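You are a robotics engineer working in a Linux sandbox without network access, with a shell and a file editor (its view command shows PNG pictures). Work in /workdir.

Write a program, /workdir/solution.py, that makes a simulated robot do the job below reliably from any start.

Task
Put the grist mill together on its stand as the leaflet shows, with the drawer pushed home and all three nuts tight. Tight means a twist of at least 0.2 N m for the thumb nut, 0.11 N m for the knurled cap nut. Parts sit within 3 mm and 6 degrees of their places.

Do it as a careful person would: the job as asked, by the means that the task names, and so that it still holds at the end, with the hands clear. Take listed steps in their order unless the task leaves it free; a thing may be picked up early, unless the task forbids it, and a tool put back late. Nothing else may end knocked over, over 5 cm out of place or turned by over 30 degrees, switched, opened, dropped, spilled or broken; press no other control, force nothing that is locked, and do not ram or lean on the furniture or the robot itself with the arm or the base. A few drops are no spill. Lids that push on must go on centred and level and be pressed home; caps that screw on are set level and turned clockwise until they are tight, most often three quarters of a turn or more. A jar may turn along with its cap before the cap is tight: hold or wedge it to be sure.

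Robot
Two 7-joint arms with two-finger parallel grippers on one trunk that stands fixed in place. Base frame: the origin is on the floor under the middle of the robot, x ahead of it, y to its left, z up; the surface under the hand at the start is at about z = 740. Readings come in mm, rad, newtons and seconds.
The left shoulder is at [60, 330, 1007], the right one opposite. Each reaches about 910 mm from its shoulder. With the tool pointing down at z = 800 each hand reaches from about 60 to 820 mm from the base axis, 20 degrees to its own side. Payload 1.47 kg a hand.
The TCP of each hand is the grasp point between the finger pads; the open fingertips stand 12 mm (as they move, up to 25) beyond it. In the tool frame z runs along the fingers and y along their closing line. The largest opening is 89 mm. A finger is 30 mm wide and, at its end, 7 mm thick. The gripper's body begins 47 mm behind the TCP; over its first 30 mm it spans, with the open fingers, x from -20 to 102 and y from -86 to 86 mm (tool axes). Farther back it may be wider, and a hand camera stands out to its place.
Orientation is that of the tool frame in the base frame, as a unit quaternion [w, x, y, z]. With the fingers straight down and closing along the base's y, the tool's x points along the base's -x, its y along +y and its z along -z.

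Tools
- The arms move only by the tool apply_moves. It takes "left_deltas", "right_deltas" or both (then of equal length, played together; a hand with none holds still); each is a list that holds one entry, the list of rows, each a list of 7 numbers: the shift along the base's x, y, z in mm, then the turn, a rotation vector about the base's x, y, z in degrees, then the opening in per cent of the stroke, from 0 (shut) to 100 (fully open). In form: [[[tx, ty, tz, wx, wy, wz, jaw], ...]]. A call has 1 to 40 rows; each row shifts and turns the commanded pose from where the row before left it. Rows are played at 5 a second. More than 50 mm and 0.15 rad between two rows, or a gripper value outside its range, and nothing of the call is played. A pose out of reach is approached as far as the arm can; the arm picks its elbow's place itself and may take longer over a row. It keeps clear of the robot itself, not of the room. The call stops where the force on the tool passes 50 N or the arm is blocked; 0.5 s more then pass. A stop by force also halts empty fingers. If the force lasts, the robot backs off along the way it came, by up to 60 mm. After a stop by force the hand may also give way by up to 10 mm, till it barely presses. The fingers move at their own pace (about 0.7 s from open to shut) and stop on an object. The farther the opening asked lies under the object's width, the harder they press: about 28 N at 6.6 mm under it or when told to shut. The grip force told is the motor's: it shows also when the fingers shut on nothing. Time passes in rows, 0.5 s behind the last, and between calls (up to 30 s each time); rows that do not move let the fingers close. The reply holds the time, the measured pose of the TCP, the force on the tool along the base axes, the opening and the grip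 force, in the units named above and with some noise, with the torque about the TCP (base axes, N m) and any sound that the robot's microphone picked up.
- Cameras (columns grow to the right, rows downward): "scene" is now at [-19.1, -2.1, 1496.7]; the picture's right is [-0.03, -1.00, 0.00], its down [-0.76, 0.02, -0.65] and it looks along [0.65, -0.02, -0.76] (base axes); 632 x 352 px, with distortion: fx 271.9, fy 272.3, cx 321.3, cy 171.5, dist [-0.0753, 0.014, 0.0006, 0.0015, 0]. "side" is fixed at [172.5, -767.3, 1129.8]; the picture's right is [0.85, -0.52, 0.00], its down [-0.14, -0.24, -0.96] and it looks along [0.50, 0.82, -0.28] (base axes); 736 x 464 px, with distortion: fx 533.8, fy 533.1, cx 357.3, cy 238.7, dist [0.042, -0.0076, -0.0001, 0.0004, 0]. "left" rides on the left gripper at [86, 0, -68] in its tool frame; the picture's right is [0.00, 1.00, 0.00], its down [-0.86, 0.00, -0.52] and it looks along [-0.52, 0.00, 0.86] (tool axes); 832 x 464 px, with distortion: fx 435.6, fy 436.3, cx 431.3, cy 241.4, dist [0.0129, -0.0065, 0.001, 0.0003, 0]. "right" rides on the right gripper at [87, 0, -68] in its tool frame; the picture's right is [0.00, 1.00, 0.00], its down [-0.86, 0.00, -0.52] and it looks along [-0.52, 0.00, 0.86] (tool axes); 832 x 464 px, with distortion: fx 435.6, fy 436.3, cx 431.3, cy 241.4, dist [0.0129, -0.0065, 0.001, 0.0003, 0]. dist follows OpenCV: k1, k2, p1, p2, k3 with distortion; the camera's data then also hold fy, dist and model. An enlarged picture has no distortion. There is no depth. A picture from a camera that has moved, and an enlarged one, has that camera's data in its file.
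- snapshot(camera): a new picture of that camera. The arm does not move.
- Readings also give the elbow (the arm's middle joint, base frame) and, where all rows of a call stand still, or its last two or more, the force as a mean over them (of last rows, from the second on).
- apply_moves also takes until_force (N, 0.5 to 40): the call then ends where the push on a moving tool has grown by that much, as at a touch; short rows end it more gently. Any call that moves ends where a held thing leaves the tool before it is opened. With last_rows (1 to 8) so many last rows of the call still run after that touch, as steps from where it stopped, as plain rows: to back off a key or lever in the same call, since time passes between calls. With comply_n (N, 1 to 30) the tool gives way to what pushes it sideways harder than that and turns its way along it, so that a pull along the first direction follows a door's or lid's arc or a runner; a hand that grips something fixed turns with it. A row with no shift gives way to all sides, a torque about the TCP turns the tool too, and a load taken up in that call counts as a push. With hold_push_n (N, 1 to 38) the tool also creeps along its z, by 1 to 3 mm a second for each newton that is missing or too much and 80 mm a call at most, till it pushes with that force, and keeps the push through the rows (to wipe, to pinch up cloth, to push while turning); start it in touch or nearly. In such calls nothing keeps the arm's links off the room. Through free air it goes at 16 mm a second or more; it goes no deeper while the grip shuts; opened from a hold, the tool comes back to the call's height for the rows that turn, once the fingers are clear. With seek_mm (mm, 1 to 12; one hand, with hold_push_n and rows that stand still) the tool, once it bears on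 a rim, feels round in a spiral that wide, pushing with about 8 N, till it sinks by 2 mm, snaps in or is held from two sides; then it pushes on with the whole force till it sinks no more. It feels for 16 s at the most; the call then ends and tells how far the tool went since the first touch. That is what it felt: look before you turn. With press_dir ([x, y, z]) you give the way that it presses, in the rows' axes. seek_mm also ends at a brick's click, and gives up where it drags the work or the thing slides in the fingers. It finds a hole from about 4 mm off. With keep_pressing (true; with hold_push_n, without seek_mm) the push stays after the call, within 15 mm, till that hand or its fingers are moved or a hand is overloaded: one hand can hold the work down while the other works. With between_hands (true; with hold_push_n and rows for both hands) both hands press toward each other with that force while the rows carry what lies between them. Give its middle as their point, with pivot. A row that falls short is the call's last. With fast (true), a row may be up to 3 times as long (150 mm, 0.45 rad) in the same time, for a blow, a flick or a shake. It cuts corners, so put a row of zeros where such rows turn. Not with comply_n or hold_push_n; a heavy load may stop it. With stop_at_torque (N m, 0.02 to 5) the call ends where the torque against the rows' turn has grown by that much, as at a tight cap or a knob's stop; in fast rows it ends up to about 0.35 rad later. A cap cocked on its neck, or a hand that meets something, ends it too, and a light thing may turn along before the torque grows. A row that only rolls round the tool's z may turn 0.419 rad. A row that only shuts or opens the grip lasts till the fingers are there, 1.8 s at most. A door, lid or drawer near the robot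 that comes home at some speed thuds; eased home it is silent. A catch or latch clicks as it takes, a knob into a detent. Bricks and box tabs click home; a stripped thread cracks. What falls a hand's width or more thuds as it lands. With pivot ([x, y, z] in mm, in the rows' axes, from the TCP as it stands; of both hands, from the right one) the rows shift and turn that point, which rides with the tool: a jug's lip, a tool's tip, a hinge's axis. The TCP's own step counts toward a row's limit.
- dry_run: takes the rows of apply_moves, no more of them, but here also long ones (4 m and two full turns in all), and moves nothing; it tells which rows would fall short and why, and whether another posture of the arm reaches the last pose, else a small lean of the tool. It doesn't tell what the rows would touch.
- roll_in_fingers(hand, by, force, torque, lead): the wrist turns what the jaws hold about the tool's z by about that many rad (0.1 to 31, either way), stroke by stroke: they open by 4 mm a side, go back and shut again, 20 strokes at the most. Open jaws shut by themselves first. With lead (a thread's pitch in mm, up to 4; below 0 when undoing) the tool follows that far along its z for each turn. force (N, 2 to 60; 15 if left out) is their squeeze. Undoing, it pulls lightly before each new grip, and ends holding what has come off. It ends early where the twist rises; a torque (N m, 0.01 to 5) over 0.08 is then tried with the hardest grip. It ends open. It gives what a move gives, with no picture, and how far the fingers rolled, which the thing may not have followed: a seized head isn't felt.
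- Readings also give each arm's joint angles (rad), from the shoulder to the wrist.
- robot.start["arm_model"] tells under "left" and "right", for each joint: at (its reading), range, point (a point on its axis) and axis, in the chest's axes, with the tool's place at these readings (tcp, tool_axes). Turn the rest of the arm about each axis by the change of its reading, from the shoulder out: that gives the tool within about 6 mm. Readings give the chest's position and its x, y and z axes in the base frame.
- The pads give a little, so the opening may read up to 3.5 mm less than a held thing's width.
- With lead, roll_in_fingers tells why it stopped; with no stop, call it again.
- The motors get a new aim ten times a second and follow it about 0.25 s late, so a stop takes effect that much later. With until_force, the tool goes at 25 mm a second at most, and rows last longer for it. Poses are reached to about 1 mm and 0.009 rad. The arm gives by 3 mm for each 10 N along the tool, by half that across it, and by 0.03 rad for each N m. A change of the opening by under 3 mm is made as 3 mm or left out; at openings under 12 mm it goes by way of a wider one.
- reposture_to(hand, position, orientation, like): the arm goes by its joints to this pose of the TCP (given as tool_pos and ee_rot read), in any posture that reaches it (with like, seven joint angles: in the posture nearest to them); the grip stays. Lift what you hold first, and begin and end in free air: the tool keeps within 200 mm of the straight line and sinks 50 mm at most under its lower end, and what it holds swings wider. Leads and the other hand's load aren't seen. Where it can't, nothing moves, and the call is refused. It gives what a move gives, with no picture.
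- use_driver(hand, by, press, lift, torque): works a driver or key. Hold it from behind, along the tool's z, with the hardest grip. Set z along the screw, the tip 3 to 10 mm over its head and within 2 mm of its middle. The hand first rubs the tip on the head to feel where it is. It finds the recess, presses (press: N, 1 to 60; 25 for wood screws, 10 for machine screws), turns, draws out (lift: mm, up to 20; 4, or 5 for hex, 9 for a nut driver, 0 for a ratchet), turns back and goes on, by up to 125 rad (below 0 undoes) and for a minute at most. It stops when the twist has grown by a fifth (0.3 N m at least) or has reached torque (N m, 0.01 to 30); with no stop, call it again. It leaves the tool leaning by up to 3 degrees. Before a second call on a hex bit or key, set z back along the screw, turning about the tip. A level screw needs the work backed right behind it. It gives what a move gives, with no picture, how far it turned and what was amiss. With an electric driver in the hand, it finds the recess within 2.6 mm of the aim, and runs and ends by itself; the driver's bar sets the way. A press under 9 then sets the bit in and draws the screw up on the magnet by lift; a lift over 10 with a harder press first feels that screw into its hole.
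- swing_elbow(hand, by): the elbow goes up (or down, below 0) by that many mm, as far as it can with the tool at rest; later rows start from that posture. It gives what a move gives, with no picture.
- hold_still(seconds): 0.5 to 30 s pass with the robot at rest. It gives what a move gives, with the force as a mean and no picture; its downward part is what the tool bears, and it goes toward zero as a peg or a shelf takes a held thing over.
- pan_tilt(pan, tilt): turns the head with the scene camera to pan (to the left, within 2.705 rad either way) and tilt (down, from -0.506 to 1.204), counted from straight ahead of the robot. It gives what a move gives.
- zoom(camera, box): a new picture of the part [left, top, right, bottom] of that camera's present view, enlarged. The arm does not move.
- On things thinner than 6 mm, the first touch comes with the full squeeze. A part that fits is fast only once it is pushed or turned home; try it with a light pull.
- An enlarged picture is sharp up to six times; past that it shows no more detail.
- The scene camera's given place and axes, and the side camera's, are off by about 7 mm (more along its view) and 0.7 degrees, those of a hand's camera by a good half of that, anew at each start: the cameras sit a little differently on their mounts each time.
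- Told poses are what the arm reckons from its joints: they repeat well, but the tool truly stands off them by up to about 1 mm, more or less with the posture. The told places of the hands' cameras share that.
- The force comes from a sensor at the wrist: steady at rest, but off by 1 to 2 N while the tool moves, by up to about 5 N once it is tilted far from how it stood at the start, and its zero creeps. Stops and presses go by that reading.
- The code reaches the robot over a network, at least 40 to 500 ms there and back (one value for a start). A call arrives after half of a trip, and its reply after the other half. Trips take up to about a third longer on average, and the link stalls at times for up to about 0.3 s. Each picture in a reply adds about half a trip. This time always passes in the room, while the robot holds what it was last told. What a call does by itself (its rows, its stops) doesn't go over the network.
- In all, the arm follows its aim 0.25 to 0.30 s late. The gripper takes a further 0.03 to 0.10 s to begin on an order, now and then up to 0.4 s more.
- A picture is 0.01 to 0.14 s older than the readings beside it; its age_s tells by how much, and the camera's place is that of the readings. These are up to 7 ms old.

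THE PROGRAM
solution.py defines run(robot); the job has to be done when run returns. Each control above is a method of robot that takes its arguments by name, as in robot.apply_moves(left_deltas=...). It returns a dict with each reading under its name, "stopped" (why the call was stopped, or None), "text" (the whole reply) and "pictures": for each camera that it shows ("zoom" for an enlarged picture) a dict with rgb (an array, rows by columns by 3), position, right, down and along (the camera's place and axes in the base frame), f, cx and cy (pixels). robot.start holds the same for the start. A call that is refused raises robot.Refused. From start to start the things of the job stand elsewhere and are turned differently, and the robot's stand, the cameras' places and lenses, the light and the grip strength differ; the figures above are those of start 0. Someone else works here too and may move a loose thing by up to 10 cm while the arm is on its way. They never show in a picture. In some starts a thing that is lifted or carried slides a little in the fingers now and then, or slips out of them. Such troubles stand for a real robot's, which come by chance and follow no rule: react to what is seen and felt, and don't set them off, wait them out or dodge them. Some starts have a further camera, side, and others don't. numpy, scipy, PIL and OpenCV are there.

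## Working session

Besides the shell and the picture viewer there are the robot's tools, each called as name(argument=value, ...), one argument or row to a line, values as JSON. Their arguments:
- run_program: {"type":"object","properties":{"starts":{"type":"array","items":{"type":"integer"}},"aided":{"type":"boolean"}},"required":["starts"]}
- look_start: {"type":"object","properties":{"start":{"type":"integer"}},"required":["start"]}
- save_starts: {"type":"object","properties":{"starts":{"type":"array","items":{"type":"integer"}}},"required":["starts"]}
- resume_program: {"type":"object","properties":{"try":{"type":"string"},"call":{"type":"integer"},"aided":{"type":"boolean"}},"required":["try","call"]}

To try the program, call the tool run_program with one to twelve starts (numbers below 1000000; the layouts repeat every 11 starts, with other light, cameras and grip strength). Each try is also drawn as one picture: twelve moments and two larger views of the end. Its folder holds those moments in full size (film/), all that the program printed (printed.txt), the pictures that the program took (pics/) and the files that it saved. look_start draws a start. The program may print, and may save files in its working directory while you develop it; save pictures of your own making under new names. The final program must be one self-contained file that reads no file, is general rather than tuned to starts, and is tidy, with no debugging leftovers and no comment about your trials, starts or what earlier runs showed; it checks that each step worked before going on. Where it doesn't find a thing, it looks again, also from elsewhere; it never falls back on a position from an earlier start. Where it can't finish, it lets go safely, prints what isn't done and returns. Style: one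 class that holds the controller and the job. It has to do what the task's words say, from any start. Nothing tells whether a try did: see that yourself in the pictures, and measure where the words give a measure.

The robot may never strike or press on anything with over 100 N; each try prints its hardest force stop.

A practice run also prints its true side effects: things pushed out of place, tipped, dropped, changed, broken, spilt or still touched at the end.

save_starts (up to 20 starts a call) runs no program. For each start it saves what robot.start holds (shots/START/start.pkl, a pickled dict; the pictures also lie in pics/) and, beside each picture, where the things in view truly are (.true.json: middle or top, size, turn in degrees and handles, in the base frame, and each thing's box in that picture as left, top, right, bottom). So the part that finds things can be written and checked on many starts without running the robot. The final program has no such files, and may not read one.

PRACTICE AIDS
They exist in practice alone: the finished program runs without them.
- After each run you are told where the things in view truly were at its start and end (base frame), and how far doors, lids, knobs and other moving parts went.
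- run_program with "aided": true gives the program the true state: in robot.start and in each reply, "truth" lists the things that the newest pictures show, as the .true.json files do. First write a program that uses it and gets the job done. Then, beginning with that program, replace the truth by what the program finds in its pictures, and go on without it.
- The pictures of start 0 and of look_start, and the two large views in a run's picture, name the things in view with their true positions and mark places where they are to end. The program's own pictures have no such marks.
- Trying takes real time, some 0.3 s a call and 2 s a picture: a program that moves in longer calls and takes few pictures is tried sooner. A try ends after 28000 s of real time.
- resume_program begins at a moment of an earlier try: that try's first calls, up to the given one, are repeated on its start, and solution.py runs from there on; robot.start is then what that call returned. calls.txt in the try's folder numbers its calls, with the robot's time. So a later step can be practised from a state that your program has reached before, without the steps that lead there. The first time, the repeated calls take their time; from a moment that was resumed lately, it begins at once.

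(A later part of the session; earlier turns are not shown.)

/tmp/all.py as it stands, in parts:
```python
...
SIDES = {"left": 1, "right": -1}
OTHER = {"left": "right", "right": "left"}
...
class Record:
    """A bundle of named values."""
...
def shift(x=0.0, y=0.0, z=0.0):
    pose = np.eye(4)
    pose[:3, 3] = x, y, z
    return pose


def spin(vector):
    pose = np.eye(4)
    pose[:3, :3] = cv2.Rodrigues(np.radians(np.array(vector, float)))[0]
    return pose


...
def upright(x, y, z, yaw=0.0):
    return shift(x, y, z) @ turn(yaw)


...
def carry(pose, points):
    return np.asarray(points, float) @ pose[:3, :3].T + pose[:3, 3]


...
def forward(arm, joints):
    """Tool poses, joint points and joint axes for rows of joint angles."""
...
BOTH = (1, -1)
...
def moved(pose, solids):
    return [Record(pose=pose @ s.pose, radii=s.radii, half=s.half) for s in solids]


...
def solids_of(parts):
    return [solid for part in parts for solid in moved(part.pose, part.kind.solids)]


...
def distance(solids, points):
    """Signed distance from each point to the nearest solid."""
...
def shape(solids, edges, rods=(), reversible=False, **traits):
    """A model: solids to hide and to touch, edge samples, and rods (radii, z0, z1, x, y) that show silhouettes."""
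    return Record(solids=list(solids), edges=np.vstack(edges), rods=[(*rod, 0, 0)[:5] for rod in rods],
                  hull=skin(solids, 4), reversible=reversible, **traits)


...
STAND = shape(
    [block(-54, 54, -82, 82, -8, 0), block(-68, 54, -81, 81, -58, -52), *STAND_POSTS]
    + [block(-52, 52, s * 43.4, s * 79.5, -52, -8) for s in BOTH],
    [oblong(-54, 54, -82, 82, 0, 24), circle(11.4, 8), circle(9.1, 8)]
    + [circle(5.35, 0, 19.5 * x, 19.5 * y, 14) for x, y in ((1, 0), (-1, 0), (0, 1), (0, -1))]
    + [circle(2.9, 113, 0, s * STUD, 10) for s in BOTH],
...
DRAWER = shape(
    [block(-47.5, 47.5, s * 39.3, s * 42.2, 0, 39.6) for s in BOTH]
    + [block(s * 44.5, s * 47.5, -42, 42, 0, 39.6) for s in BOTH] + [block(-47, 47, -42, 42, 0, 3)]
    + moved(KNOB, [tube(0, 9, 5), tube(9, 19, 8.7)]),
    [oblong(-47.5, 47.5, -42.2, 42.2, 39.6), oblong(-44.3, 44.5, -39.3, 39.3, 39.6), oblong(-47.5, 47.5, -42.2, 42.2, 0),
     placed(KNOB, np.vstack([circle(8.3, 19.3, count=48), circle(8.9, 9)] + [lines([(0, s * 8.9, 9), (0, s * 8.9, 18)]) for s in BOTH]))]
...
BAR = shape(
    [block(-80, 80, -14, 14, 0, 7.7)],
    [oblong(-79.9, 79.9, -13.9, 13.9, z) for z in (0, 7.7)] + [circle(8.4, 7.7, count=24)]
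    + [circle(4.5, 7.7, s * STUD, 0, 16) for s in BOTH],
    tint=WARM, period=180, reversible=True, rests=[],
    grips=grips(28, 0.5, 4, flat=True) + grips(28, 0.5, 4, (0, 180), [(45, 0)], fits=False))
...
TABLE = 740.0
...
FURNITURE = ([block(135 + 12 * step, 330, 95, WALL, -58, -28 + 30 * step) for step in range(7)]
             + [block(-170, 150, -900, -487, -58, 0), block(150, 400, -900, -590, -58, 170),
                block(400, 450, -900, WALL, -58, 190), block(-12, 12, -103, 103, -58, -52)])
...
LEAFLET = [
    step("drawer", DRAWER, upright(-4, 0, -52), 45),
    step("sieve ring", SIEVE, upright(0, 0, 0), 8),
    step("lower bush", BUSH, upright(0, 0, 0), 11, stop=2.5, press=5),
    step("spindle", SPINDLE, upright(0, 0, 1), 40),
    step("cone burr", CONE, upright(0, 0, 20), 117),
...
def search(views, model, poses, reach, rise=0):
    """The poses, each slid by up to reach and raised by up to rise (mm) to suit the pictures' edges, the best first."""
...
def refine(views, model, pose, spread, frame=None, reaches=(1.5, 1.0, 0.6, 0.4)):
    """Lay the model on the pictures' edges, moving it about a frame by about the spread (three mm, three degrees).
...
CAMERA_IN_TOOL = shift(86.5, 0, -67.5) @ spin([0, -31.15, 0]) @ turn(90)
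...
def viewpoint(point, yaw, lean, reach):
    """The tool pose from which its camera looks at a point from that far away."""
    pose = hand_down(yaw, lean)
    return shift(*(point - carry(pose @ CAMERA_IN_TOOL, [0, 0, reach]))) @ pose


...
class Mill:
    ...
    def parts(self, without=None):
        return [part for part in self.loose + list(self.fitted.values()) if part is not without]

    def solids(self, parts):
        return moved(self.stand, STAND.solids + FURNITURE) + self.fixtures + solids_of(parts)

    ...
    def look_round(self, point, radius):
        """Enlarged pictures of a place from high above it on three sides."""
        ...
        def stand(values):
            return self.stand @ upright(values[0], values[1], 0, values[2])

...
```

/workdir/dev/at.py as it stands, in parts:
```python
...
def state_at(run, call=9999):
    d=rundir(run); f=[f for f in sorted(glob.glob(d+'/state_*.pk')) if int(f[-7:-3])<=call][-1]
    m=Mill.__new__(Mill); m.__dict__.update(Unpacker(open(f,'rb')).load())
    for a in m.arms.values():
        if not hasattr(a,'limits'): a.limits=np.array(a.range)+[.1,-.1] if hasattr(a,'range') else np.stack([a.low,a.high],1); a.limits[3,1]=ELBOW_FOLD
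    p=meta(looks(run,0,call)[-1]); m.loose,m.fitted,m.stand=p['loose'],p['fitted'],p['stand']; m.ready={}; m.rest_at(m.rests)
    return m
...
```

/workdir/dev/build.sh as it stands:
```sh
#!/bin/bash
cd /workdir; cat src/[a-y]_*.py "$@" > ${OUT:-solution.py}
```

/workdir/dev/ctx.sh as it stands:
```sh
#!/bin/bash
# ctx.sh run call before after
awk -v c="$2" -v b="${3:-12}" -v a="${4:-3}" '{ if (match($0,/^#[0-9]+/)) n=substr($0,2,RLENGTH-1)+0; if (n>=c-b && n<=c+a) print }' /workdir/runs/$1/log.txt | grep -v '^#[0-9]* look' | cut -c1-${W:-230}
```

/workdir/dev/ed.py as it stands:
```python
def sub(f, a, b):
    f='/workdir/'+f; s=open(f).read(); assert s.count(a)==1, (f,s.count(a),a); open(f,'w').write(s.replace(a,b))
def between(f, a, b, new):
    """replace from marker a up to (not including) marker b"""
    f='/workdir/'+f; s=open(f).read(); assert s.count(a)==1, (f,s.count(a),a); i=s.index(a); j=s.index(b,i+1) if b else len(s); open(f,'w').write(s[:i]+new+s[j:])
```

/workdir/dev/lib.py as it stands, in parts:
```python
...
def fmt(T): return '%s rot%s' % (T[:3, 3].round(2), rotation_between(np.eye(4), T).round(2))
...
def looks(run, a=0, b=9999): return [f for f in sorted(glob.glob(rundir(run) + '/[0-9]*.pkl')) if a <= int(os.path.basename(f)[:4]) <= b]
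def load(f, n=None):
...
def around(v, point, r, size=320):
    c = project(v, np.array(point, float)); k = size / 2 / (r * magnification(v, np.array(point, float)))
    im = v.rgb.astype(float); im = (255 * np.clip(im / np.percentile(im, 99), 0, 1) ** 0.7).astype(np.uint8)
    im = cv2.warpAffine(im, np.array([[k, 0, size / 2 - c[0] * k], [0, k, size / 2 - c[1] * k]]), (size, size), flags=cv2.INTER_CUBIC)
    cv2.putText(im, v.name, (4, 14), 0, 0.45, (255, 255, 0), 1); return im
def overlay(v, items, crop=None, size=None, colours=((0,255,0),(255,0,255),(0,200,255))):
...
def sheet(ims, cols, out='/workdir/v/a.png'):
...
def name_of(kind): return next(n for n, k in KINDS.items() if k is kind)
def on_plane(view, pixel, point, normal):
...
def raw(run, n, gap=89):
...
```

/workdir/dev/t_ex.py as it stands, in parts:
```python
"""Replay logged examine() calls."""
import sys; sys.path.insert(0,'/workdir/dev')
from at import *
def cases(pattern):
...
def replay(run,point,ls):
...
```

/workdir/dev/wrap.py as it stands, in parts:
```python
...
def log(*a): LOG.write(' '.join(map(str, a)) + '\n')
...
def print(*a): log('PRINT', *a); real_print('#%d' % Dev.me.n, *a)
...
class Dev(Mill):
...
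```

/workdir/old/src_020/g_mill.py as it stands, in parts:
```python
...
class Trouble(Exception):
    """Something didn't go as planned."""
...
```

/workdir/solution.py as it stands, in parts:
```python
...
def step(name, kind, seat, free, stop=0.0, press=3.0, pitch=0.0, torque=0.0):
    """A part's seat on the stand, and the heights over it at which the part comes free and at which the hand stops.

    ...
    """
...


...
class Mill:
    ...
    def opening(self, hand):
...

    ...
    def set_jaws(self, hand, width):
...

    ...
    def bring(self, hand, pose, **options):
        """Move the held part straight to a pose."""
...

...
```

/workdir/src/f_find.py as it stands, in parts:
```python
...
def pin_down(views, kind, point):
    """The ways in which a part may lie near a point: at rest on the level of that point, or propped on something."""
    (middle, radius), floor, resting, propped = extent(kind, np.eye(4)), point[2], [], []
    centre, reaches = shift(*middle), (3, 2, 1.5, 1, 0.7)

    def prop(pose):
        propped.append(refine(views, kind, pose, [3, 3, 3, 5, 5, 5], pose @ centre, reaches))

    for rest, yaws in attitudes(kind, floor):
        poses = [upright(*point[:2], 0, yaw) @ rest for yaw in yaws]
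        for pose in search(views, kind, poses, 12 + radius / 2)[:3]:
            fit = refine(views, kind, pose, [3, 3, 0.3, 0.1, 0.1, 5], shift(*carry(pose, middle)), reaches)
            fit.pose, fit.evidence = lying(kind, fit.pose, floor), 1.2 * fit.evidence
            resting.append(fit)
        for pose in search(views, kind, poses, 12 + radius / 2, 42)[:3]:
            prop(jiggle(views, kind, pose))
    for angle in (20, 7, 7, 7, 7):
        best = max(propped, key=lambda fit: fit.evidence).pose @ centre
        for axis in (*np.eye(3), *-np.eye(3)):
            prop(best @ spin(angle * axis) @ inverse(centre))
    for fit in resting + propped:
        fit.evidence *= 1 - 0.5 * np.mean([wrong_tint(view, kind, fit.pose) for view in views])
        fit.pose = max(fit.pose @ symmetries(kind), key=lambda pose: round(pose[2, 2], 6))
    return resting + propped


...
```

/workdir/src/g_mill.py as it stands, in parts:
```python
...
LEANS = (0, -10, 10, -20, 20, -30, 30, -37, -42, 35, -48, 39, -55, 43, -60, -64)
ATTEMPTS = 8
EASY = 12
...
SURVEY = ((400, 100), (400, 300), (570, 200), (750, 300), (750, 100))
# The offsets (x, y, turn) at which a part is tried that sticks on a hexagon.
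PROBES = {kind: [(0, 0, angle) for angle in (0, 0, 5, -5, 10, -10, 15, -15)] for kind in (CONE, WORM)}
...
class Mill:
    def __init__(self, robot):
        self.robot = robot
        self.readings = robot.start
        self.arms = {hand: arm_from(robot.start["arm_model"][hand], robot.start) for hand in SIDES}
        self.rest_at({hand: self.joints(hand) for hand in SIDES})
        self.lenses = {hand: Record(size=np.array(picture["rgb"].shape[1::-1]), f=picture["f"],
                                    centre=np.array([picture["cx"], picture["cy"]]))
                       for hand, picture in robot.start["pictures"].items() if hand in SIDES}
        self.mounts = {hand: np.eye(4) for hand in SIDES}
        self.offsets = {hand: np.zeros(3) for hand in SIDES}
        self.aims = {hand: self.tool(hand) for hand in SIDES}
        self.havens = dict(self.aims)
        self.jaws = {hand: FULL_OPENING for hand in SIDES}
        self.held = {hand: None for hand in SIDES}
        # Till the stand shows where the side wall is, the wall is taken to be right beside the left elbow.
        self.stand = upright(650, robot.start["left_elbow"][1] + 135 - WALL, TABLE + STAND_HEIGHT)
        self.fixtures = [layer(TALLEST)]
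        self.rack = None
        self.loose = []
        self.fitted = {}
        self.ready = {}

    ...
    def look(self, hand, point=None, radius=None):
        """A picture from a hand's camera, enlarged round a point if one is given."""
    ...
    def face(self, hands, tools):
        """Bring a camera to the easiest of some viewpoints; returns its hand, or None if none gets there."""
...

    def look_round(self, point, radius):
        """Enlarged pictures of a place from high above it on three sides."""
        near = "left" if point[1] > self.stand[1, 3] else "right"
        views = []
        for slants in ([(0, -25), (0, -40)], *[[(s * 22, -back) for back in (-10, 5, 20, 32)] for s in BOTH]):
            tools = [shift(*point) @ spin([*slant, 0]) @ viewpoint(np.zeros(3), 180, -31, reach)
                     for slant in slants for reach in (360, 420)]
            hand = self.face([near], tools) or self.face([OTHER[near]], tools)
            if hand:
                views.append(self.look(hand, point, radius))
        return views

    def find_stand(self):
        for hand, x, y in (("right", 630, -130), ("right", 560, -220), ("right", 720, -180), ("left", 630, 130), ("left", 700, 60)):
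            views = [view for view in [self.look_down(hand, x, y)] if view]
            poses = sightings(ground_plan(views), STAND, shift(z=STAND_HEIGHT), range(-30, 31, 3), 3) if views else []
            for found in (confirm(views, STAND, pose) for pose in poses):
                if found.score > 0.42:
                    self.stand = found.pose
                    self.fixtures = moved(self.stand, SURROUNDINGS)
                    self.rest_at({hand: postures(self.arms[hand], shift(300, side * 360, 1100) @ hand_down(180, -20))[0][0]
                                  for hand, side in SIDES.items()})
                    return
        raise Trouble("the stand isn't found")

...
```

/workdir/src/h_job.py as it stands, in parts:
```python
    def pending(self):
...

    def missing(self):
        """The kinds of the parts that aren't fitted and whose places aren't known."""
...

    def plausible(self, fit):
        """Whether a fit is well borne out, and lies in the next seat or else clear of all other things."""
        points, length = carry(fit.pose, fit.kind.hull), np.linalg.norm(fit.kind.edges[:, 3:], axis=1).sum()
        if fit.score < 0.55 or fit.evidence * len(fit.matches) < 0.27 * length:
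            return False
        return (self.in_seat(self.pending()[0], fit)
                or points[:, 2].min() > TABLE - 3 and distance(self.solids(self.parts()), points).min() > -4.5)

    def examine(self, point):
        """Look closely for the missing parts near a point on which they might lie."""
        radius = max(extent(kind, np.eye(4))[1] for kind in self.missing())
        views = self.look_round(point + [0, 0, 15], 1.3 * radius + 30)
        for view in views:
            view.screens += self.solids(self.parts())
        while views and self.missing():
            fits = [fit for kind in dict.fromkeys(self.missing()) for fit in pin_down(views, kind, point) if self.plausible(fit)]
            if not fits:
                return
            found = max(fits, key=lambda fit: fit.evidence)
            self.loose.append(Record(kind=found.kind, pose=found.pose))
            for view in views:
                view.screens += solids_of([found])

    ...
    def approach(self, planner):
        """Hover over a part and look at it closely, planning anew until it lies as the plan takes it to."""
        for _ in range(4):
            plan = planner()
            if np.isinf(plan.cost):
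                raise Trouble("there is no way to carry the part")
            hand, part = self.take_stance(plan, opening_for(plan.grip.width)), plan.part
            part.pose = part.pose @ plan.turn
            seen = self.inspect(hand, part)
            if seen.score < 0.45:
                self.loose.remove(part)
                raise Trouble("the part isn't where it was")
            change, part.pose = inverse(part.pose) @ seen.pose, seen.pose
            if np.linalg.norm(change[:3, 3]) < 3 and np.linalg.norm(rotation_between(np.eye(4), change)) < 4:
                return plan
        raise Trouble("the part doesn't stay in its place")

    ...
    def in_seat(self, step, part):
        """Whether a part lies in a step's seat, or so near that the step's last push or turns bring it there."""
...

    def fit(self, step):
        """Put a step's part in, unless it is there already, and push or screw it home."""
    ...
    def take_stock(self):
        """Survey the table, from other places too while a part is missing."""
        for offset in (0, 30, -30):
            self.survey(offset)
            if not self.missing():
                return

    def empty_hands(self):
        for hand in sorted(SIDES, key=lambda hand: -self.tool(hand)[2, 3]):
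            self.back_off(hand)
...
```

```bash
cd /workdir && export OMP_NUM_THREADS=1 OPENBLAS_NUM_THREADS=1 && cat > dev/t_stats.py <<'E'
import sys; sys.path.insert(0,'/workdir/dev')
from t_ex import *
C=cases('036*'); part=int(sys.argv[1]); print(len(C))
for run,point,ls in C[part::2]:
    if not ls: continue
    m,vs,n=replay(run,point,ls)
    new=m.loose[n:]; m.loose=m.loose[:n]
    for p in new:
        for v in vs: v.screens=v.screens[:2]+m.solids(m.parts())
        f=refine(vs,p.kind,p.pose,[.1]*6,None,(1,.7)); D=distance(m.solids(m.parts()),carry(p.pose,p.kind.hull))
        print('      ',name_of(p.kind),'views',len(vs),'score %.2f ratio %.2f min %.1f sunk2.5 %.3f'%(f.score,f.evidence*len(f.matches)/np.linalg.norm(p.kind.edges[:,3:],axis=1).sum(),D.min(),(D<-2.5).mean()))
E
(timeout 550 python3 dev/t_stats.py 0 > /tmp/s0.txt 2>&1 &) ; timeout 550 python3 dev/t_stats.py 1 > /tmp/s1.txt 2>&1; sleep 20; cat /tmp/s0.txt /tmp/s1.txt | sed 's/near.*->/->/' | cut -c1-150
```

```text
28
036_start89 527 [596. 114. 740.] ['nut'] -> ['BAD nut d[ 33.  290.1   0.5] tilt 0/0'] 10s
       nut views 3 score 0.79 ratio 0.77 min 29.5 sunk2.5 0.000
036_start90 200 [ 427. -246.  740.] ['crank'] -> ['crank d[-0.   1.  -0.1] tilt 80/79'] 31s
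       crank views 2 score 0.70 ratio 0.49 min 75.3 sunk2.5 0.000
036_start90 654 [ 593. -272.  740.] ['nut'] -> ['nut d[-0.9  0.   0.5] tilt 180/180'] 7s
       nut views 2 score 0.71 ratio 0.70 min 15.0 sunk2.5 0.000
036_start90 774 [ 560. -237.  740.] ['nut'] -> ['nut d[-0.7  0.6  0.5] tilt 0/0'] 6s
       nut views 2 score 0.87 ratio 0.66 min 59.0 sunk2.5 0.000
036_start90 1016 [ 587. -199.  740.] ['cap'] -> ['BAD cap dNone tilt 90/None'] 9s
       cap views 2 score 0.79 ratio 0.54 min 58.7 sunk2.5 0.000
036_start91 424 [722. 419. 740.] ['hopper'] -> ['hopper d[ 0.2 -0.2 -0.9] tilt 65/65'] 22s
       hopper views 2 score 0.80 ratio 0.58 min 72.5 sunk2.5 0.000
036_start92 279 [346.  77. 740.] ['sieve'] -> ['sieve d[-0.4 -0.3  0.3] tilt 0/0'] 8s
       sieve views 2 score 0.76 ratio 0.73 min 80.8 sunk2.5 0.000
036_start94 722 [ 504. -241.  740.] ['cap'] -> ['BAD cap dNone tilt 0/None'] 9s
       cap views 2 score 0.66 ratio 0.35 min 133.3 sunk2.5 0.000
036_start95 212 [728.  82. 740.] ['cone'] -> ['cone d[ 0.4 -1.1  0. ] tilt 0/0'] 11s
       cone views 3 score 0.74 ratio 0.77 min 17.4 sunk2.5 0.000
036_start95 350 [556. 184. 740.] ['cone', 'housing', 'ring'] -> ['housing d[ 0.7 -0.3 -0.3] tilt 20/21'] 71s
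       housing views 2 score 0.80 ratio 0.66 min 4.1 sunk2.5 0.000
036_start95 368 [602. 188. 740.] ['cone', 'ring'] -> MISSED 26s
036_start95 383 [599. 221. 740.] ['ring'] -> - 12s
036_start95 409 [578. 125. 740.] ['ring'] -> - 17s
036_start95 476 [368. -23. 740.] ['bush'] -> ['bush d[ 0.1 -0.5 -0.1] tilt 90/90'] 10s
       bush views 2 score 0.82 ratio 0.45 min 50.1 sunk2.5 0.000
28
036_start90 170 [ 682. -160.  740.] ['crank'] -> ['crank d[0.7 0.9 1.1] tilt 100/99'] 47s
       crank views 3 score 0.68 ratio 0.56 min -0.2 sunk2.5 0.000
036_start90 495 [578. 413. 740.] ['hopper'] -> ['hopper d[-0.1  0.4  0.5] tilt 0/0'] 10s
       hopper views 1 score 0.83 ratio 0.34 min 133.9 sunk2.5 0.000
036_start90 744 [ 566. -244.  740.] ['nut'] -> ['nut d[ 0.1  0.1 -0.1] tilt 90/90'] 7s
       nut views 2 score 0.82 ratio 0.57 min 59.3 sunk2.5 0.000
036_start90 978 [ 662. -166.  740.] ['cap'] -> ['BAD cap dNone tilt 180/None'] 14s
       cap views 3 score 0.73 ratio 1.07 min 11.1 sunk2.5 0.000
036_start90 1046 [ 580. -197.  740.] ['cap'] -> ['BAD cap dNone tilt 0/None'] 9s
       cap views 2 score 0.82 ratio 0.53 min 68.5 sunk2.5 0.000
036_start91 476 [718. 462. 740.] ['hopper'] -> ['hopper d[-0.4  0.1  0.5] tilt 0/0'] 21s
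       hopper views 2 score 0.91 ratio 0.76 min 49.9 sunk2.5 0.000
036_start94 228 [ 467. -118.  740.] ['bush'] -> ['BAD bush d[-49.8 278.7   0. ] tilt 0/0'] 15s
       bush views 3 score 0.78 ratio 1.01 min 59.4 sunk2.5 0.000
036_start95 149 [416.  -6. 740.] ['bush'] -> ['bush d[ 0.7  0.3 -0.1] tilt 90/90'] 15s
       bush views 3 score 0.85 ratio 0.75 min 26.0 sunk2.5 0.000
036_start95 290 [946. -22. 740.] ['worm'] -> ['worm d[ 0.1 -0.8  0. ] tilt 0/0'] 10s
       worm views 3 score 0.76 ratio 0.68 min 73.8 sunk2.5 0.000
036_start95 359 [624. -30. 746.] ['cone', 'ring'] -> - 15s
036_start95 377 [606. 143. 740.] ['cone', 'ring'] -> ['cone d[ 0.4 -0.   0. ] tilt 0/0'] 43s
       cone views 3 score 0.68 ratio 0.40 min -0.4 sunk2.5 0.000
036_start95 396 [552. 150. 740.] ['ring'] -> MISSED 17s
036_start95 422 [521. 161. 740.] ['ring'] -> ['ring d[ 0.7 -0.3  0. ] tilt 0/0'] 18s
       ring views 3 score 0.85 ratio 1.05 min 7.0 sunk2.5 0.000
036_start95 508 [364. -21. 740.] ['bush'] -> ['bush d[ 0.2 -0.   0. ] tilt 0/0'] 10s
       bush views 2 score 0.83 ratio 0.72 min 60.3 sunk2.5 0.000
```

```bash
cd /workdir && export OMP_NUM_THREADS=1 OPENBLAS_NUM_THREADS=1 && cat > dev/t_views.py <<'E'
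import sys; sys.path.insert(0,'/workdir/dev')
from at import *
for run,call in (('036_88',216),('036_88',700),('036_93',700)):
    m=state_at(run,call); print(run,fmt(m.stand),len(m.fitted)); m.readings={h+'_gripper_width':89 for h in SIDES}
    m.take_turn=lambda h:None
    def travel(h,j): m.at=forward(m.arms[h],j)[0][0]
    m.travel=travel; m.look=lambda h,*a:Record(camera=m.at@CAMERA_IN_TOOL)
    t=time.time()
    for x in (900,800,700,600,500,400,300):
        print(x,' '.join(str(len(m.look_round(np.array([x,m.stand[1,3]+y,755.]),50))) for y in (500,450,350,250,100,0,-100,-250,-400,-500)))
    print(time.time()-t)
E
python3 dev/t_views.py
```

```text
036_88 [628.33 -30.72 798.  ] rot[-0.   -0.   -0.15] 0
900 1 2 2 3 3 3 3 3 3 3
800 1 2 2 3 3 3 3 3 3 3
700 1 2 2 3 3 3 3 3 3 3
600 1 1 1 2 3 3 3 2 2 3
500 1 1 1 2 3 3 3 2 2 2
400 1 1 1 2 2 3 2 2 2 2
300 0 1 1 2 1 2 2 2 2 2
11.737565040588379
036_88 [628.33 -30.72 798.  ] rot[-0.   -0.   -0.15] 16
900 1 2 2 3 3 3 3 3 3 3
800 1 2 2 3 3 3 3 3 3 3
700 1 2 2 3 3 3 3 3 3 3
600 1 1 1 2 3 3 3 2 2 3
500 1 1 1 2 3 3 3 2 2 2
400 1 1 1 2 2 3 2 2 2 2
300 0 1 1 2 1 2 2 2 2 2
12.693965673446655
036_93 [678.07  19.67 798.  ] rot[-0.    0.    0.03] 17
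900 1 2 2 3 3 3 3 3 3 3
800 1 2 2 3 3 3 3 3 3 3
700 1 2 2 3 3 3 3 3 3 3
600 1 1 1 2 3 3 3 2 2 2
500 1 1 1 2 3 3 3 2 2 2
400 1 1 1 2 2 3 2 2 2 2
300 0 0 1 2 2 2 1 2 2 2
12.761028051376343
```

```bash
cd /workdir && export OMP_NUM_THREADS=1 OPENBLAS_NUM_THREADS=1 && python3 - <<'E'
import sys; sys.path.insert(0,'dev')
from ed import *
between('src/g_mill.py','    def look_round(','    def find_stand(','''    def look_round(self, point, radius):
        """Enlarged pictures of a place from high above it, from three directions that lie well apart."""
        near = "left" if point[1] > self.stand[1, 3] else "right"
        views = []
        for slants in SLANTS:
            tools = [shift(*point) @ spin([*slant, 0]) @ viewpoint(np.zeros(3), 180, -31, reach)
                     for slant in slants for reach in (360, 420)]
            tools = [tool for tool in tools if all((tool @ CAMERA_IN_TOOL)[:3, 2] @ view.camera[:3, 2] < 0.95 for view in views)]
            hand = tools and len(views) < 3 and (self.face([near], tools) or self.face([OTHER[near]], tools))
            if hand:
                views.append(self.look(hand, point, radius))
        return views

''')
sub('src/g_mill.py','# The offsets (x, y, turn)','''# Groups of camera slants (about x, about y) for close views: from the front, from either side, and then from anywhere.
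SLANTS = ([[(0, -25), (0, -40)]] + [[(s * 22, -back) for back in (-10, 5, 20, 32)] for s in BOTH]
          + 3 * [list(itertools.product((-38, -20, 0, 20, 38), (-30, -12, 6, 22, 36)))])
# The offsets (x, y, turn)''')
sub('src/g_mill.py','ATTEMPTS = 8','ATTEMPTS = 12')
sub('src/g_mill.py','''        self.loose = []
''','''        self.loose = []
        self.mirages = []
''')
between('src/h_job.py','    def plausible(','    def examine(','''    def plausible(self, fit):
        """Whether a fit is well borne out and not yet disproved; the more of it lies within other things, the more evidence it needs."""
        points, length = carry(fit.pose, fit.kind.hull), np.linalg.norm(fit.kind.edges[:, 3:], axis=1).sum()
        if fit.score < 0.55 or points[:, 2].min() < TABLE - 3:
            return False
        if any(mirage.kind is fit.kind and distance(solids_of([mirage]), points).max() < 3 for mirage in self.mirages):
            return False
        sunk = 0 if self.in_seat(self.pending()[0], fit) else np.mean(distance(self.solids(self.parts()), points) < -2)
        return fit.evidence * len(fit.matches) > (0.27 + 12 * sunk) * length

''')
sub('src/h_job.py','''                self.loose.remove(part)
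                raise Trouble("the part isn't where it was")''','''                self.loose.remove(part)
                self.mirages.append(part)
                raise Trouble("the part isn't where it was")''')
sub('src/h_job.py','''            if not self.missing():
                return

    def empty_hands''','''            if not self.missing():
                return
        self.mirages = []

    def empty_hands''')
E
python3 dev/t_views.py
```

```text
036_88 [628.33 -30.72 798.  ] rot[-0.   -0.   -0.15] 0
900 2 3 3 3 3 3 3 3 3 3
800 3 3 3 3 3 3 3 3 3 3
700 3 3 3 3 3 3 3 3 3 3
600 3 3 3 3 3 3 3 3 3 3
500 3 3 3 3 3 3 3 3 3 3
400 3 3 3 3 3 3 3 3 3 3
300 2 3 3 3 3 3 3 3 3 3
16.22964906692505
036_88 [628.33 -30.72 798.  ] rot[-0.   -0.   -0.15] 16
900 2 3 3 3 3 3 3 3 3 3
800 3 3 3 3 3 3 3 3 3 3
700 3 3 3 3 3 3 3 3 3 3
600 3 3 3 3 3 3 3 3 3 3
500 3 3 3 3 3 3 3 3 3 3
400 3 3 3 3 3 3 3 3 3 3
300 2 3 3 3 3 3 3 3 3 3
17.55588173866272
036_93 [678.07  19.67 798.  ] rot[-0.    0.    0.03] 17
900 2 3 3 3 3 3 3 3 3 3
800 3 3 3 3 3 3 3 3 3 3
700 3 3 3 3 3 3 3 3 3 3
600 3 3 3 3 3 3 3 3 3 3
500 3 3 3 3 3 3 3 3 3 3
400 3 3 3 3 3 3 3 3 3 3
300 2 3 3 3 3 3 3 3 3 3
17.804314374923706
```

```bash
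cd /workdir && export OMP_NUM_THREADS=1 OPENBLAS_NUM_THREADS=1 && python3 - <<'E'
import sys; sys.path.insert(0,'dev')
from ed import *
sub('src/f_find.py','''        for pose in search(views, kind, poses, 12 + radius / 2)[:3]:
''','''        for pose in search(views, kind, search(views, kind, poses, 12 + radius / 2)[:12], 5)[:3]:
''')
E
python3 - <<'E'
import sys; sys.path.insert(0,'dev')
from lib import *
stand=upright(628,70,798)
def report(views,kind,point,solids):
    for v in views: v.screens+=solids
    t=time.time(); fits=sorted(pin_down(views,kind,point),key=lambda f:-f.evidence)
    length=np.linalg.norm(kind.edges[:,3:],axis=1).sum()
    for f in fits[:2]:
        P=carry(f.pose,kind.hull); D=distance(solids,P)
        print('  score %.2f ratio %.2f need %.2f'%(f.score,f.evidence*len(f.matches)/length,.27+12*(D<-2).mean()),fmt(f.pose),'%.0fs'%(time.time()-t))
    return fits
S=moved(stand,STAND.solids+FURNITURE)
for n in (188,457,566):
    v=raw('037_97',n); c=on_plane(v,np.array(v.rgb.shape[1::-1])/2,np.array([0,0,755.]),np.array([0,0,1.])); c[2]=740; print(n)
    f=report([v],DRAWER,c,S)
print('false'); report([raw('037_97',n) for n in (244,247,250)],DRAWER,np.array([624,70,746.]),S)
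stand=upright(628,-30,798)
S=moved(stand,STAND.solids+FURNITURE)+solids_of([Record(kind=s.kind,pose=stand@s.seat) for s in LEAFLET[:11]])
print('bar'); report([raw('037_99',n) for n in (613,616,619)],BAR,np.array([628,-30,890.]),S)
E
```

```text
188
  score 0.61 ratio 0.26 need 0.27 [472.44 472.15 740.03] rot[-0.02  0.02 -1.1 ] 12s
  score 0.69 ratio 0.22 need 0.27 [482.51 458.99 834.28] rot[ 80.54 -80.03  59.64] 12s
457
  score 0.52 ratio 0.24 need 0.27 [511.39 520.35 740.06] rot[-0.02  0.05 -2.29] 11s
  score 0.50 ratio 0.24 need 0.27 [511.4  520.14 740.05] rot[  0.04   0.07 178.05] 11s
566
  score 0.53 ratio 0.25 need 0.27 [511.59 520.25 740.05] rot[-0.03  0.04 -2.24] 11s
  score 0.51 ratio 0.25 need 0.27 [511.64 520.12 740.04] rot[  0.03   0.06 177.92] 11s
false
  score 0.68 ratio 0.38 need 0.86 [647.91  66.71 805.72] rot[126.92  -0.22 127.49] 29s
  score 0.67 ratio 0.37 need 0.63 [647.91  68.35 805.8 ] rot[126.86  -0.15 127.48] 29s
bar
  score 0.75 ratio 1.02 need 0.41 [627.16 -28.18 900.72] rot[  3.59   9.45 -91.54] 8s
  score 0.75 ratio 1.01 need 0.41 [627.1  -28.17 900.73] rot[  3.2    9.87 -91.49] 8s
```

```bash
cd /workdir && cat > dev/perch.py <<'E'


ATTEMPTS = 4
_lower = Dev.lower
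def lower(self, hand, step, seat):
    done = self.__dict__.setdefault('dropped', set())
    rng = np.random.default_rng([int(abs(self.robot.start['left_tool_pos'][0]) * 10), LEAFLET.index(step)])
    if step.name not in done and LEAFLET.index(step) >= FIRST and rng.random() < SHARE:
        done.add(step.name)
        off = rng.normal(0, 0.9, 2); h = step.free + rng.uniform(-3, 10)
        self.bring(hand, shift(*off * (h > step.free + 1), h) @ seat, until_force=6)
        log('INDUCED', step.name, off, h)
        self.set_jaws(hand, self.opening(hand) + 6); self.held[hand] = None
        raise Trouble('induced drop')
    return _lower(self, hand, step, seat)
Dev.lower = lower
FIRST, SHARE = 1, 0.55
E
dev/build.sh dev/wrap.py dev/perch.py; python3 -c "import ast;ast.parse(open('solution.py').read())"
```

```text
(no output)
```

run_program(
  starts=[98,102,87,88],
  aided=true,
)

```text
start 98: the program ran to its end; ended at 5606 s after 2410 calls; force stops 0; side effects: none; picture: runs/038_start98/film.png
truly, at the start (base frame, mm): grits drawer middle [483.0, 345.0, 760.0], turned -147.0 degrees; sieve ring middle [673.0, 124.0, 745.0], turned 123.0 degrees; brass bush middle [866.0, -232.0, 748.0], turned 180.0 degrees; brass bush middle [542.0, -206.0, 748.0], turned -164.0 degrees; mill spindle middle [707.0, -374.0, 816.0], turned -83.0 degrees; cone burr middle [541.0, 59.0, 751.0], turned -110.0 degrees; feed worm middle [364.0, -153.0, 752.0], turned -102.0 degrees; burr housing middle [810.0, -103.0, 758.0], turned -164.0 degrees; ring burr middle [416.0, 135.0, 751.0], turned -49.0 degrees; enamel hopper middle [678.0, 245.0, 763.0], turned 96.0 degrees; spacer sleeve middle [692.0, -265.0, 790.0], turned -83.0 degrees; spacer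 sleeve middle [699.0, -314.0, 790.0], turned -83.0 degrees; bridge bar middle [645.0, -331.0, 760.0], turned -83.0 degrees; mill crank middle [714.0, -198.0, 759.0], turned -6.0 degrees; thumb nut middle [457.0, -121.0, 746.0], turned -92.0 degrees; thumb nut middle [472.0, -348.0, 746.0], turned -69.0 degrees
truly, at the end (base frame, mm): grits drawer middle [615.0, -79.0, 766.0], turned -90.0 degrees; sieve ring middle [628.0, -80.0, 803.0], turned -162.0 degrees; brass bush middle [627.0, -80.0, 898.0], turned 103.0 degrees; brass bush middle [628.0, -80.0, 806.0], turned -147.0 degrees; mill spindle middle [627.0, -80.0, 867.0], turned -77.0 degrees; cone burr middle [628.0, -80.0, 829.0], turned 42.0 degrees; feed worm middle [627.0, -80.0, 852.0], turned 43.0 degrees; burr housing middle [628.0, -81.0, 816.0], turned 90.0 degrees; ring burr middle [628.0, -81.0, 832.0], turned -90.0 degrees; enamel hopper middle [628.0, -80.0, 857.0], turned 13.0 degrees; spacer sleeve middle [629.0, -14.0, 848.0], turned 89.0 degrees; spacer sleeve middle [628.0, -146.0, 848.0], turned 53.0 degrees; bridge bar middle [627.0, -81.0, 894.0], turned 90.0 degrees; mill crank middle [591.0, -69.0, 931.0], turned 163.0 degrees; thumb nut middle [628.0, -146.0, 904.0], turned -61.0 degrees; thumb nut middle [628.0, -14.0, 904.0], turned -45.0 degrees
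#169 fit the sieve ring: the fingers have missed the part
#431 fit the hopper: induced drop
#586 fit the right sleeve: induced drop
#745 The left thumb nut holds a twist of 0.28 N m.
#761 fit the right thumb nut: induced drop
#866 The right thumb nut holds a twist of 0.31 N m.
#882 fit the upper bush: induced drop
#968 fit the crank: induced drop
#1087 fit the cap nut: induced drop
#1531 fit the cap nut: the part isn't found
#1962 fit the cap nut: the part isn't found
#2405 fit the cap nut: the part isn't found
#2405 fit the cap nut: giving up
#2408 Not done: fit the cap nut, turn the crank to its place.
calls 2408 cpu 1510

start 102: the program ran to its end; ended at 872 s after 503 calls; force stops 0; side effects: none; picture: runs/038_start102/film.png
truly, at the start (base frame, mm): grits drawer middle [626.0, 314.0, 760.0], turned -95.0 degrees; sieve ring middle [560.0, 141.0, 745.0], turned 53.0 degrees; brass bush middle [536.0, -267.0, 748.0], turned -173.0 degrees; mill spindle middle [734.0, -293.0, 816.0], turned -88.0 degrees; cone burr middle [522.0, -4.0, 751.0], turned 131.0 degrees; feed worm middle [577.0, -131.0, 752.0], turned -110.0 degrees; burr housing middle [769.0, 239.0, 758.0], turned -99.0 degrees; ring burr middle [531.0, 496.0, 751.0], turned -35.0 degrees; enamel hopper middle [728.0, 447.0, 763.0], turned -87.0 degrees; spacer sleeve middle [731.0, -183.0, 790.0], turned -88.0 degrees; spacer sleeve middle [733.0, -233.0, 790.0], turned -88.0 degrees; bridge bar middle [677.0, -245.0, 760.0], turned -88.0 degrees; mill crank middle [396.0, 185.0, 759.0], turned 109.0 degrees; thumb nut middle [598.0, -190.0, 746.0], turned -144.0 degrees; thumb nut middle [519.0, -205.0, 746.0], turned -19.0 degrees; knurled cap nut middle [830.0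, -348.0, 747.0], turned -111.0 degrees
truly, at the end (base frame, mm): grits drawer middle [666.0, 20.0, 766.0], turned -90.0 degrees; sieve ring middle [679.0, 19.0, 803.0], turned 94.0 degrees; brass bush middle [675.0, 4.0, 816.0], turned -96.0 degrees; brass bush middle [536.0, -267.0, 748.0], turned -173.0 degrees; mill spindle middle [665.0, 56.0, 806.0], turned -44.0 degrees; cone burr middle [400.0, 0.0, 751.0], turned 82.0 degrees; feed worm middle [577.0, -131.0, 752.0], turned -110.0 degrees; burr housing middle [769.0, 239.0, 758.0], turned -99.0 degrees; ring burr middle [531.0, 496.0, 751.0], turned -35.0 degrees; enamel hopper middle [728.0, 447.0, 763.0], turned -87.0 degrees; spacer sleeve middle [731.0, -183.0, 790.0], turned -88.0 degrees; spacer sleeve middle [733.0, -233.0, 790.0], turned -88.0 degrees; bridge bar middle [677.0, -245.0, 760.0], turned -88.0 degrees; mill crank middle [396.0, 185.0, 759.0], turned 109.0 degrees; thumb nut middle [598.0, -190.0, 746.0], turned -144.0 degrees; thumb nut middle [519.0, -205.0, 746.0], turned -19.0 degrees
#200 fit the lower bush: induced drop
#313 fit the spindle: induced drop
#370 fit the spindle: the part is caught
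#434 fit the spindle: the part is caught
#498 fit the spindle: the part is caught
#498 fit the spindle: giving up
#502 Not done: fit the spindle, fit the cone burr, fit the feed worm, fit the burr housing, fit the ring burr, fit the hopper, fit the left sleeve, fit the right sleeve, fit the bridge bar, fit the left thumb nut, fit the right thumb nut, fit the upper bush, fit the crank, fit the cap nut, turn the crank to its place.
calls 502 cpu 280

start 87: the program ran to its end; ended at 2218 s after 1171 calls; force stops 1, the hardest at 81 N; side effects: none; picture: runs/038_start87/film.png
truly, at the start (base frame, mm): grits drawer middle [483.0, 345.0, 760.0], turned -147.0 degrees; sieve ring middle [673.0, 124.0, 745.0], turned 123.0 degrees; brass bush middle [866.0, -232.0, 748.0], turned 180.0 degrees; brass bush middle [542.0, -206.0, 748.0], turned -164.0 degrees; mill spindle middle [707.0, -374.0, 816.0], turned -83.0 degrees; cone burr middle [541.0, 59.0, 751.0], turned -110.0 degrees; feed worm middle [364.0, -153.0, 752.0], turned -102.0 degrees; burr housing middle [810.0, -103.0, 758.0], turned -164.0 degrees; ring burr middle [416.0, 135.0, 751.0], turned -49.0 degrees; enamel hopper middle [678.0, 245.0, 763.0], turned 96.0 degrees; spacer sleeve middle [692.0, -265.0, 790.0], turned -83.0 degrees; spacer sleeve middle [699.0, -314.0, 790.0], turned -83.0 degrees; bridge bar middle [645.0, -331.0, 760.0], turned -83.0 degrees; mill crank middle [714.0, -198.0, 759.0], turned -6.0 degrees; thumb nut middle [457.0, -121.0, 746.0], turned -92.0 degrees; thumb nut middle [472.0, -348.0, 746.0], turned -69.0 degrees
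truly, at the end (base frame, mm): grits drawer middle [615.0, -80.0, 766.0], turned -90.0 degrees; sieve ring middle [628.0, -81.0, 803.0], turned 142.0 degrees; brass bush middle [866.0, -232.0, 748.0], turned 180.0 degrees; brass bush middle [628.0, -81.0, 812.0], turned 176.0 degrees; mill spindle middle [669.0, 24.0, 788.0], turned -156.0 degrees; cone burr middle [664.0, -2.0, 814.0], turned -79.0 degrees; feed worm middle [364.0, -153.0, 752.0], turned -102.0 degrees; burr housing middle [361.0, -440.0, 758.0], turned 16.0 degrees; ring burr middle [416.0, 135.0, 751.0], turned -49.0 degrees; enamel hopper middle [678.0, 245.0, 763.0], turned 96.0 degrees; spacer sleeve middle [692.0, -265.0, 790.0], turned -83.0 degrees; spacer sleeve middle [699.0, -314.0, 790.0], turned -83.0 degrees; bridge bar middle [644.0, -331.0, 760.0], turned -83.0 degrees; mill crank middle [714.0, -198.0, 759.0], turned -6.0 degrees; thumb nut middle [359.0, -60.0, 746.0], turned -93.0 degrees; thumb nut middle [472.0, -348.0, 746.0], turned -69.0 degrees
#143 fit the drawer: the part slipped out of the fingers
#239 fit the sieve ring: induced drop
#311 fit the lower bush: induced drop
#385 fit the spindle: induced drop
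#445 fit the spindle: stopped (right hand): the force on the tool passed its limit at 81 N (the readings are from after the stop); the commanded pose is now the measured one
#627 fit the cone burr: induced drop
#680 fit the cone burr: the part isn't where it was
#1109 fit the cone burr: the part isn't found
#1164 fit the cone burr: something is in the way of the fingers
#1164 fit the cone burr: giving up
#1169 Not done: fit the cone burr, fit the feed worm, fit the burr housing, fit the ring burr, fit the hopper, fit the left sleeve, fit the right sleeve, fit the bridge bar, fit the left thumb nut, fit the right thumb nut, fit the upper bush, fit the crank, fit the cap nut, turn the crank to its place.
calls 1169 cpu 779

start 88: the program ran to its end; ended at 2033 s after 1085 calls; force stops 0; side effects: none; picture: runs/038_start88/film.png
truly, at the start (base frame, mm): grits drawer middle [565.0, 263.0, 760.0], turned -160.0 degrees; sieve ring middle [719.0, 436.0, 745.0], turned 85.0 degrees; brass bush middle [494.0, -316.0, 748.0], turned -40.0 degrees; brass bush middle [771.0, -146.0, 748.0], turned 152.0 degrees; mill spindle middle [731.0, -345.0, 816.0], turned -84.0 degrees; cone burr middle [553.0, -319.0, 751.0], turned 148.0 degrees; feed worm middle [481.0, -74.0, 752.0], turned 128.0 degrees; burr housing middle [681.0, 130.0, 758.0], turned 6.0 degrees; ring burr middle [455.0, 190.0, 751.0], turned 8.0 degrees; enamel hopper middle [693.0, 264.0, 763.0], turned 86.0 degrees; spacer sleeve middle [720.0, -236.0, 790.0], turned -84.0 degrees; spacer sleeve middle [725.0, -286.0, 790.0], turned -84.0 degrees; bridge bar middle [670.0, -301.0, 760.0], turned -84.0 degrees; mill crank middle [469.0, 82.0, 759.0], turned 79.0 degrees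; thumb nut middle [537.0, -88.0, 746.0], turned -12.0 degrees; thumb nut middle [879.0, -284.0, 746.0], turned 175.0 degrees
truly, at the end (base frame, mm): grits drawer middle [615.0, -30.0, 766.0], turned -90.0 degrees; sieve ring middle [629.0, -31.0, 803.0], turned 60.0 degrees; brass bush middle [626.0, -37.0, 814.0], turned -116.0 degrees; brass bush middle [771.0, -146.0, 748.0], turned 152.0 degrees; mill spindle middle [656.0, 54.0, 805.0], turned -139.0 degrees; cone burr middle [651.0, 28.0, 814.0], turned 173.0 degrees; feed worm middle [400.0, -159.0, 752.0], turned -36.0 degrees; burr housing middle [380.0, 340.0, 758.0], turned -174.0 degrees; ring burr middle [455.0, 190.0, 751.0], turned 8.0 degrees; enamel hopper middle [600.0, 260.0, 763.0], turned 100.0 degrees; spacer sleeve middle [720.0, -236.0, 790.0], turned -84.0 degrees; spacer sleeve middle [725.0, -286.0, 790.0], turned -84.0 degrees; bridge bar middle [670.0, -301.0, 760.0], turned -84.0 degrees; mill crank middle [360.0, 100.0, 759.0], turned 169.0 degrees; thumb nut middle [560.0, -179.0, 746.0], turned 3.0 degrees; thumb nut middle [879.0, -284.0, 746.0], turned 175.0 degrees
#195 fit the drawer: the part slipped out of the fingers
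#346 fit the spindle: induced drop
#441 fit the spindle: the part doesn't go down to its seat
#560 fit the cone burr: induced drop
#612 fit the cone burr: the part isn't where it was
#1029 fit the cone burr: the part isn't found
#1080 fit the cone burr: the part isn't where it was
#1080 fit the cone burr: giving up
#1083 Not done: fit the cone burr, fit the feed worm, fit the burr housing, fit the ring burr, fit the hopper, fit the left sleeve, fit the right sleeve, fit the bridge bar, fit the left thumb nut, fit the right thumb nut, fit the upper bush, fit the crank, fit the cap nut, turn the crank to its place.
calls 1083 cpu 670
```

```bash
cd /workdir; cp old/solution_037.py solution.py; grep -n "INDUCED" runs/038*/log.txt | cut -c1-120; W=200 dev/ctx.sh 038_start87 445 36 3 | grep -v "^    pin\|TRUTH" | cut -c1-220
```

```text
runs/038_start102/log.txt:210:INDUCED lower bush [-0.48 -0.42] 12.867847632874874
runs/038_start102/log.txt:332:INDUCED spindle [0.84 1.35] 39.364293175644654
runs/038_start87/log.txt:231:INDUCED sieve ring [0.8  0.02] 5.273186811639679
runs/038_start87/log.txt:300:INDUCED lower bush [-0.94 -0.93] 12.745671877886076
runs/038_start87/log.txt:371:INDUCED spindle [0.49 0.34] 44.0270207794108
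runs/038_start87/log.txt:624:INDUCED cone burr [1.06 0.1 ] 126.9939242257089
runs/038_start88/log.txt:358:INDUCED spindle [-1.15 -0.44] 45.40576828874415
runs/038_start88/log.txt:592:INDUCED cone burr [0.18 0.38] 119.89664442604689
runs/038_start98/log.txt:469:INDUCED hopper [ 0.24 -0.34] 101.89205829284647
runs/038_start98/log.txt:637:INDUCED right sleeve [0.33 1.01] 114.70026130302723
runs/038_start98/log.txt:830:INDUCED right thumb nut [-1.51  0.38] 19.672445995386315
runs/038_start98/log.txt:955:INDUCED upper bush [-0.3  -0.66] 42.709238460482645
runs/038_start98/log.txt:1038:INDUCED crank [ 0.71 -0.68] 21.736524749616596
runs/038_start98/log.txt:1165:INDUCED cap nut [0.6  1.79] 18.730407654103757
#409 t680 repos l  -> [ 300.   359.1 1099.9] w88.4 F[0.4, 0.2, -0.2] j7 -0.17 [-0.17 -1.13 -0.    2.56  0.06  1.36]
#410 t682 repos r  -> [ 361.9 -179.7 1067.3] w88.8 F[0.4, 0.0, -1.3] j7 0.77 [ 0.62 -0.87  0.02  2.62 -0.36  0.97]
#413 t685 repos r  -> [ 362.1 -380.4 1066.9] w88.8 F[0.6, -0.2, -1.3] j7 0.29 [ 0.44 -1.21 -0.44  2.7  -0.56  1.09]
#416 t688 repos r  -> [ 532.2 -280.2 1067.6] w88.8 F[0.5, -0.1, -1.2] j7 0.20 [ 0.12 -0.39  0.01  2.34 -0.11  0.66]
#419 t691 repos r  -> [ 712.1 -379.8 1067. ] w88.8 F[0.5, 0.0, -1.0] j7 -0.12 [-0.09  0.22  0.01  1.69  0.06  0.7 ]
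#422 t694 repos r  -> [ 712.  -180.9 1067.6] w88.8 F[0.5, 0.0, -1.2] j7 0.36 [ 0.27  0.28 -0.01  1.61 -0.19  0.74]
#425 t700 repos r  -> [ 578.9 -360.   997. ] w88.8 F[1.3, 0.3, -1.6] j7 -0.44 [-0.1  -0.05 -0.09  2.14  0.58  0.81]
#428 t705 repos r  -> [ 579.5 -164.7  996.5] w88.8 F[-0.3, -0.6, -0.1] j7 0.66 [ 0.52  0.11 -0.04  1.93 -0.58  1.  ]
#431 t708 repos r  -> [392.6 -82.  947.8] w88.8 F[-0.2, -1.1, -0.1] j7 1.77 [ 0.9  -0.03  0.29  2.48 -1.29  1.35]
== examine (array([ 573.5, -262. ,  740. ]),) 43s cpu; stand [628.3 -80.1 798. ] r[-0.  0. -0.]; missing []; spindle [ 559.3 -315.3  750.6] r[-55.4  83.3  66.4] 0.00
== survey (0,) 47s cpu; stand [628.3 -80.1 798. ] r[-0.  0. -0.]; missing []; bush [ 866.3 -232.2  740. ] r[ 0.   0.  14.5] 0.74, cone [541.4  59.6 740. ] r[ 0.   0.  -1.1] 0.60, worm [ 363.8 -152.5  
#434 t741 apply r[0. 0. 0. 0. 0. 0.]  -> [393.1 -82.  947.9] w25.6 F[-0.2, -0.6, 0.0] j7 1.77 
#435 t744 repos r  -> [ 576.3 -227.6  831. ] w25.6 F[-0.3, -0.2, -0.4] j7 2.21 [ 0.34  0.37 -0.08  1.98 -0.23  0.81]
    fit spindle 0.64 d [0.2 0.2 0. ] r[-0. -0.  0.]
#438 t747 apply r[-0.7  3.9  9.6 -0.   0.   0. ]  -> [ 575.5 -224.4  839.3] w25.6 F[-0.1, -0.1, -0.4] j7 2.21 
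#439 t749 apply r[  0.   0. -50.   0.   0.   0.] until_f=6 -> [ 575.3 -223.8  789.5] w25.6 F[-0.2, -0.1, -0.4] j7 2.24 
#440 t752 apply r[  0.9  -3.7 -19.6   0.    0.    0. ] until_f=6 -> [ 577.1 -227.9  770.9] w25.6 F[-0.2, -0.2, -0.3] j7 2.24 
#441 t753 apply r[0. 0. 0. 0. 0. 0.]  -> [ 577.1 -228.   770.8] w11.6 F[0.0, -0.3, -0.2] j7 2.24 
    fit spindle 0.69 d [-0.5  0.1 -0. ] r[ 0.   0.  -0.1]
#444 t757 apply r[ 0.  0. 60.  0.  0.  0.] until_f=12 -> [ 577.1 -228.3  830.9] w11.6 F[-0.1, 0.1, -1.7] j7 2.21 
== fetched spindle right lean -10 cost 1.2 width 12.0
#445 t761 repos r  -> [ 551.8 -246.6  894.7] w11.6 F[1.5, -2.2, -1.3] j7 -0.49 [ 0.41  0.7  -0.14  1.3  -0.23  1.76]stopped (right hand): the force on the tool passed its limit at 81 N (the readings a
PRINT fit the spindle: stopped (right hand): the force on the tool passed its limit at 81 N (the readings are from after the stop); the commanded pose is now the measured one
#446 t763 apply l[0. 0. 0. 0. 0. 0.]  -> [ 299.9  359.8 1099.7] w88.4 F[0.1, 0.1, 0.0] j7 -0.18 
#447 t764 apply r[ 0.  0. 20.  0.  0.  0.] until_f=15 -> [ 551.7 -246.7  914.2] w11.6 F[-0.1, -2.6, -0.6] j7 -0.51 
```

```bash
cd /workdir && export OMP_NUM_THREADS=1 OPENBLAS_NUM_THREADS=1 && cat > dev/show.py <<'E'
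"""show.py run call,call,... [cols] [radius]: logged looks, cropped round the stand, with the believed parts"""
import sys; sys.path.insert(0,'/workdir/dev')
from lib import *
run=sys.argv[1]; ims=[]; cols=int(sys.argv[3]) if len(sys.argv)>3 else 4; r=float(sys.argv[4]) if len(sys.argv)>4 else 110
for t in sys.argv[2].split(','):
    a,_,b=t.partition('-')
    for f in looks(run,int(a),int(b or a)):
        v=load(f); c=carry(v.pic['stand'],[0,0,float(sys.argv[5]) if len(sys.argv)>5 else 20])
        ims.append(around(v,c,r,380) if r else overlay(v,[],size=(400,223)))
sheet(ims,cols)
E
grep -h "look" runs/038_start87/log.txt | awk '{print $1}' | tr -d '#' | awk '$1>370 && $1<630' | tr '\n' ' '
```

```text
373 378 383 394 397 400 403 406 412 415 418 421 424 427 430 433 437 443 449 462 466 469 475 478 481 484 487 493 496 499 502 505 509 515 518 531 535 538 542 548 551 566 569 572 578 584 590 601 609 613 618 625 
```

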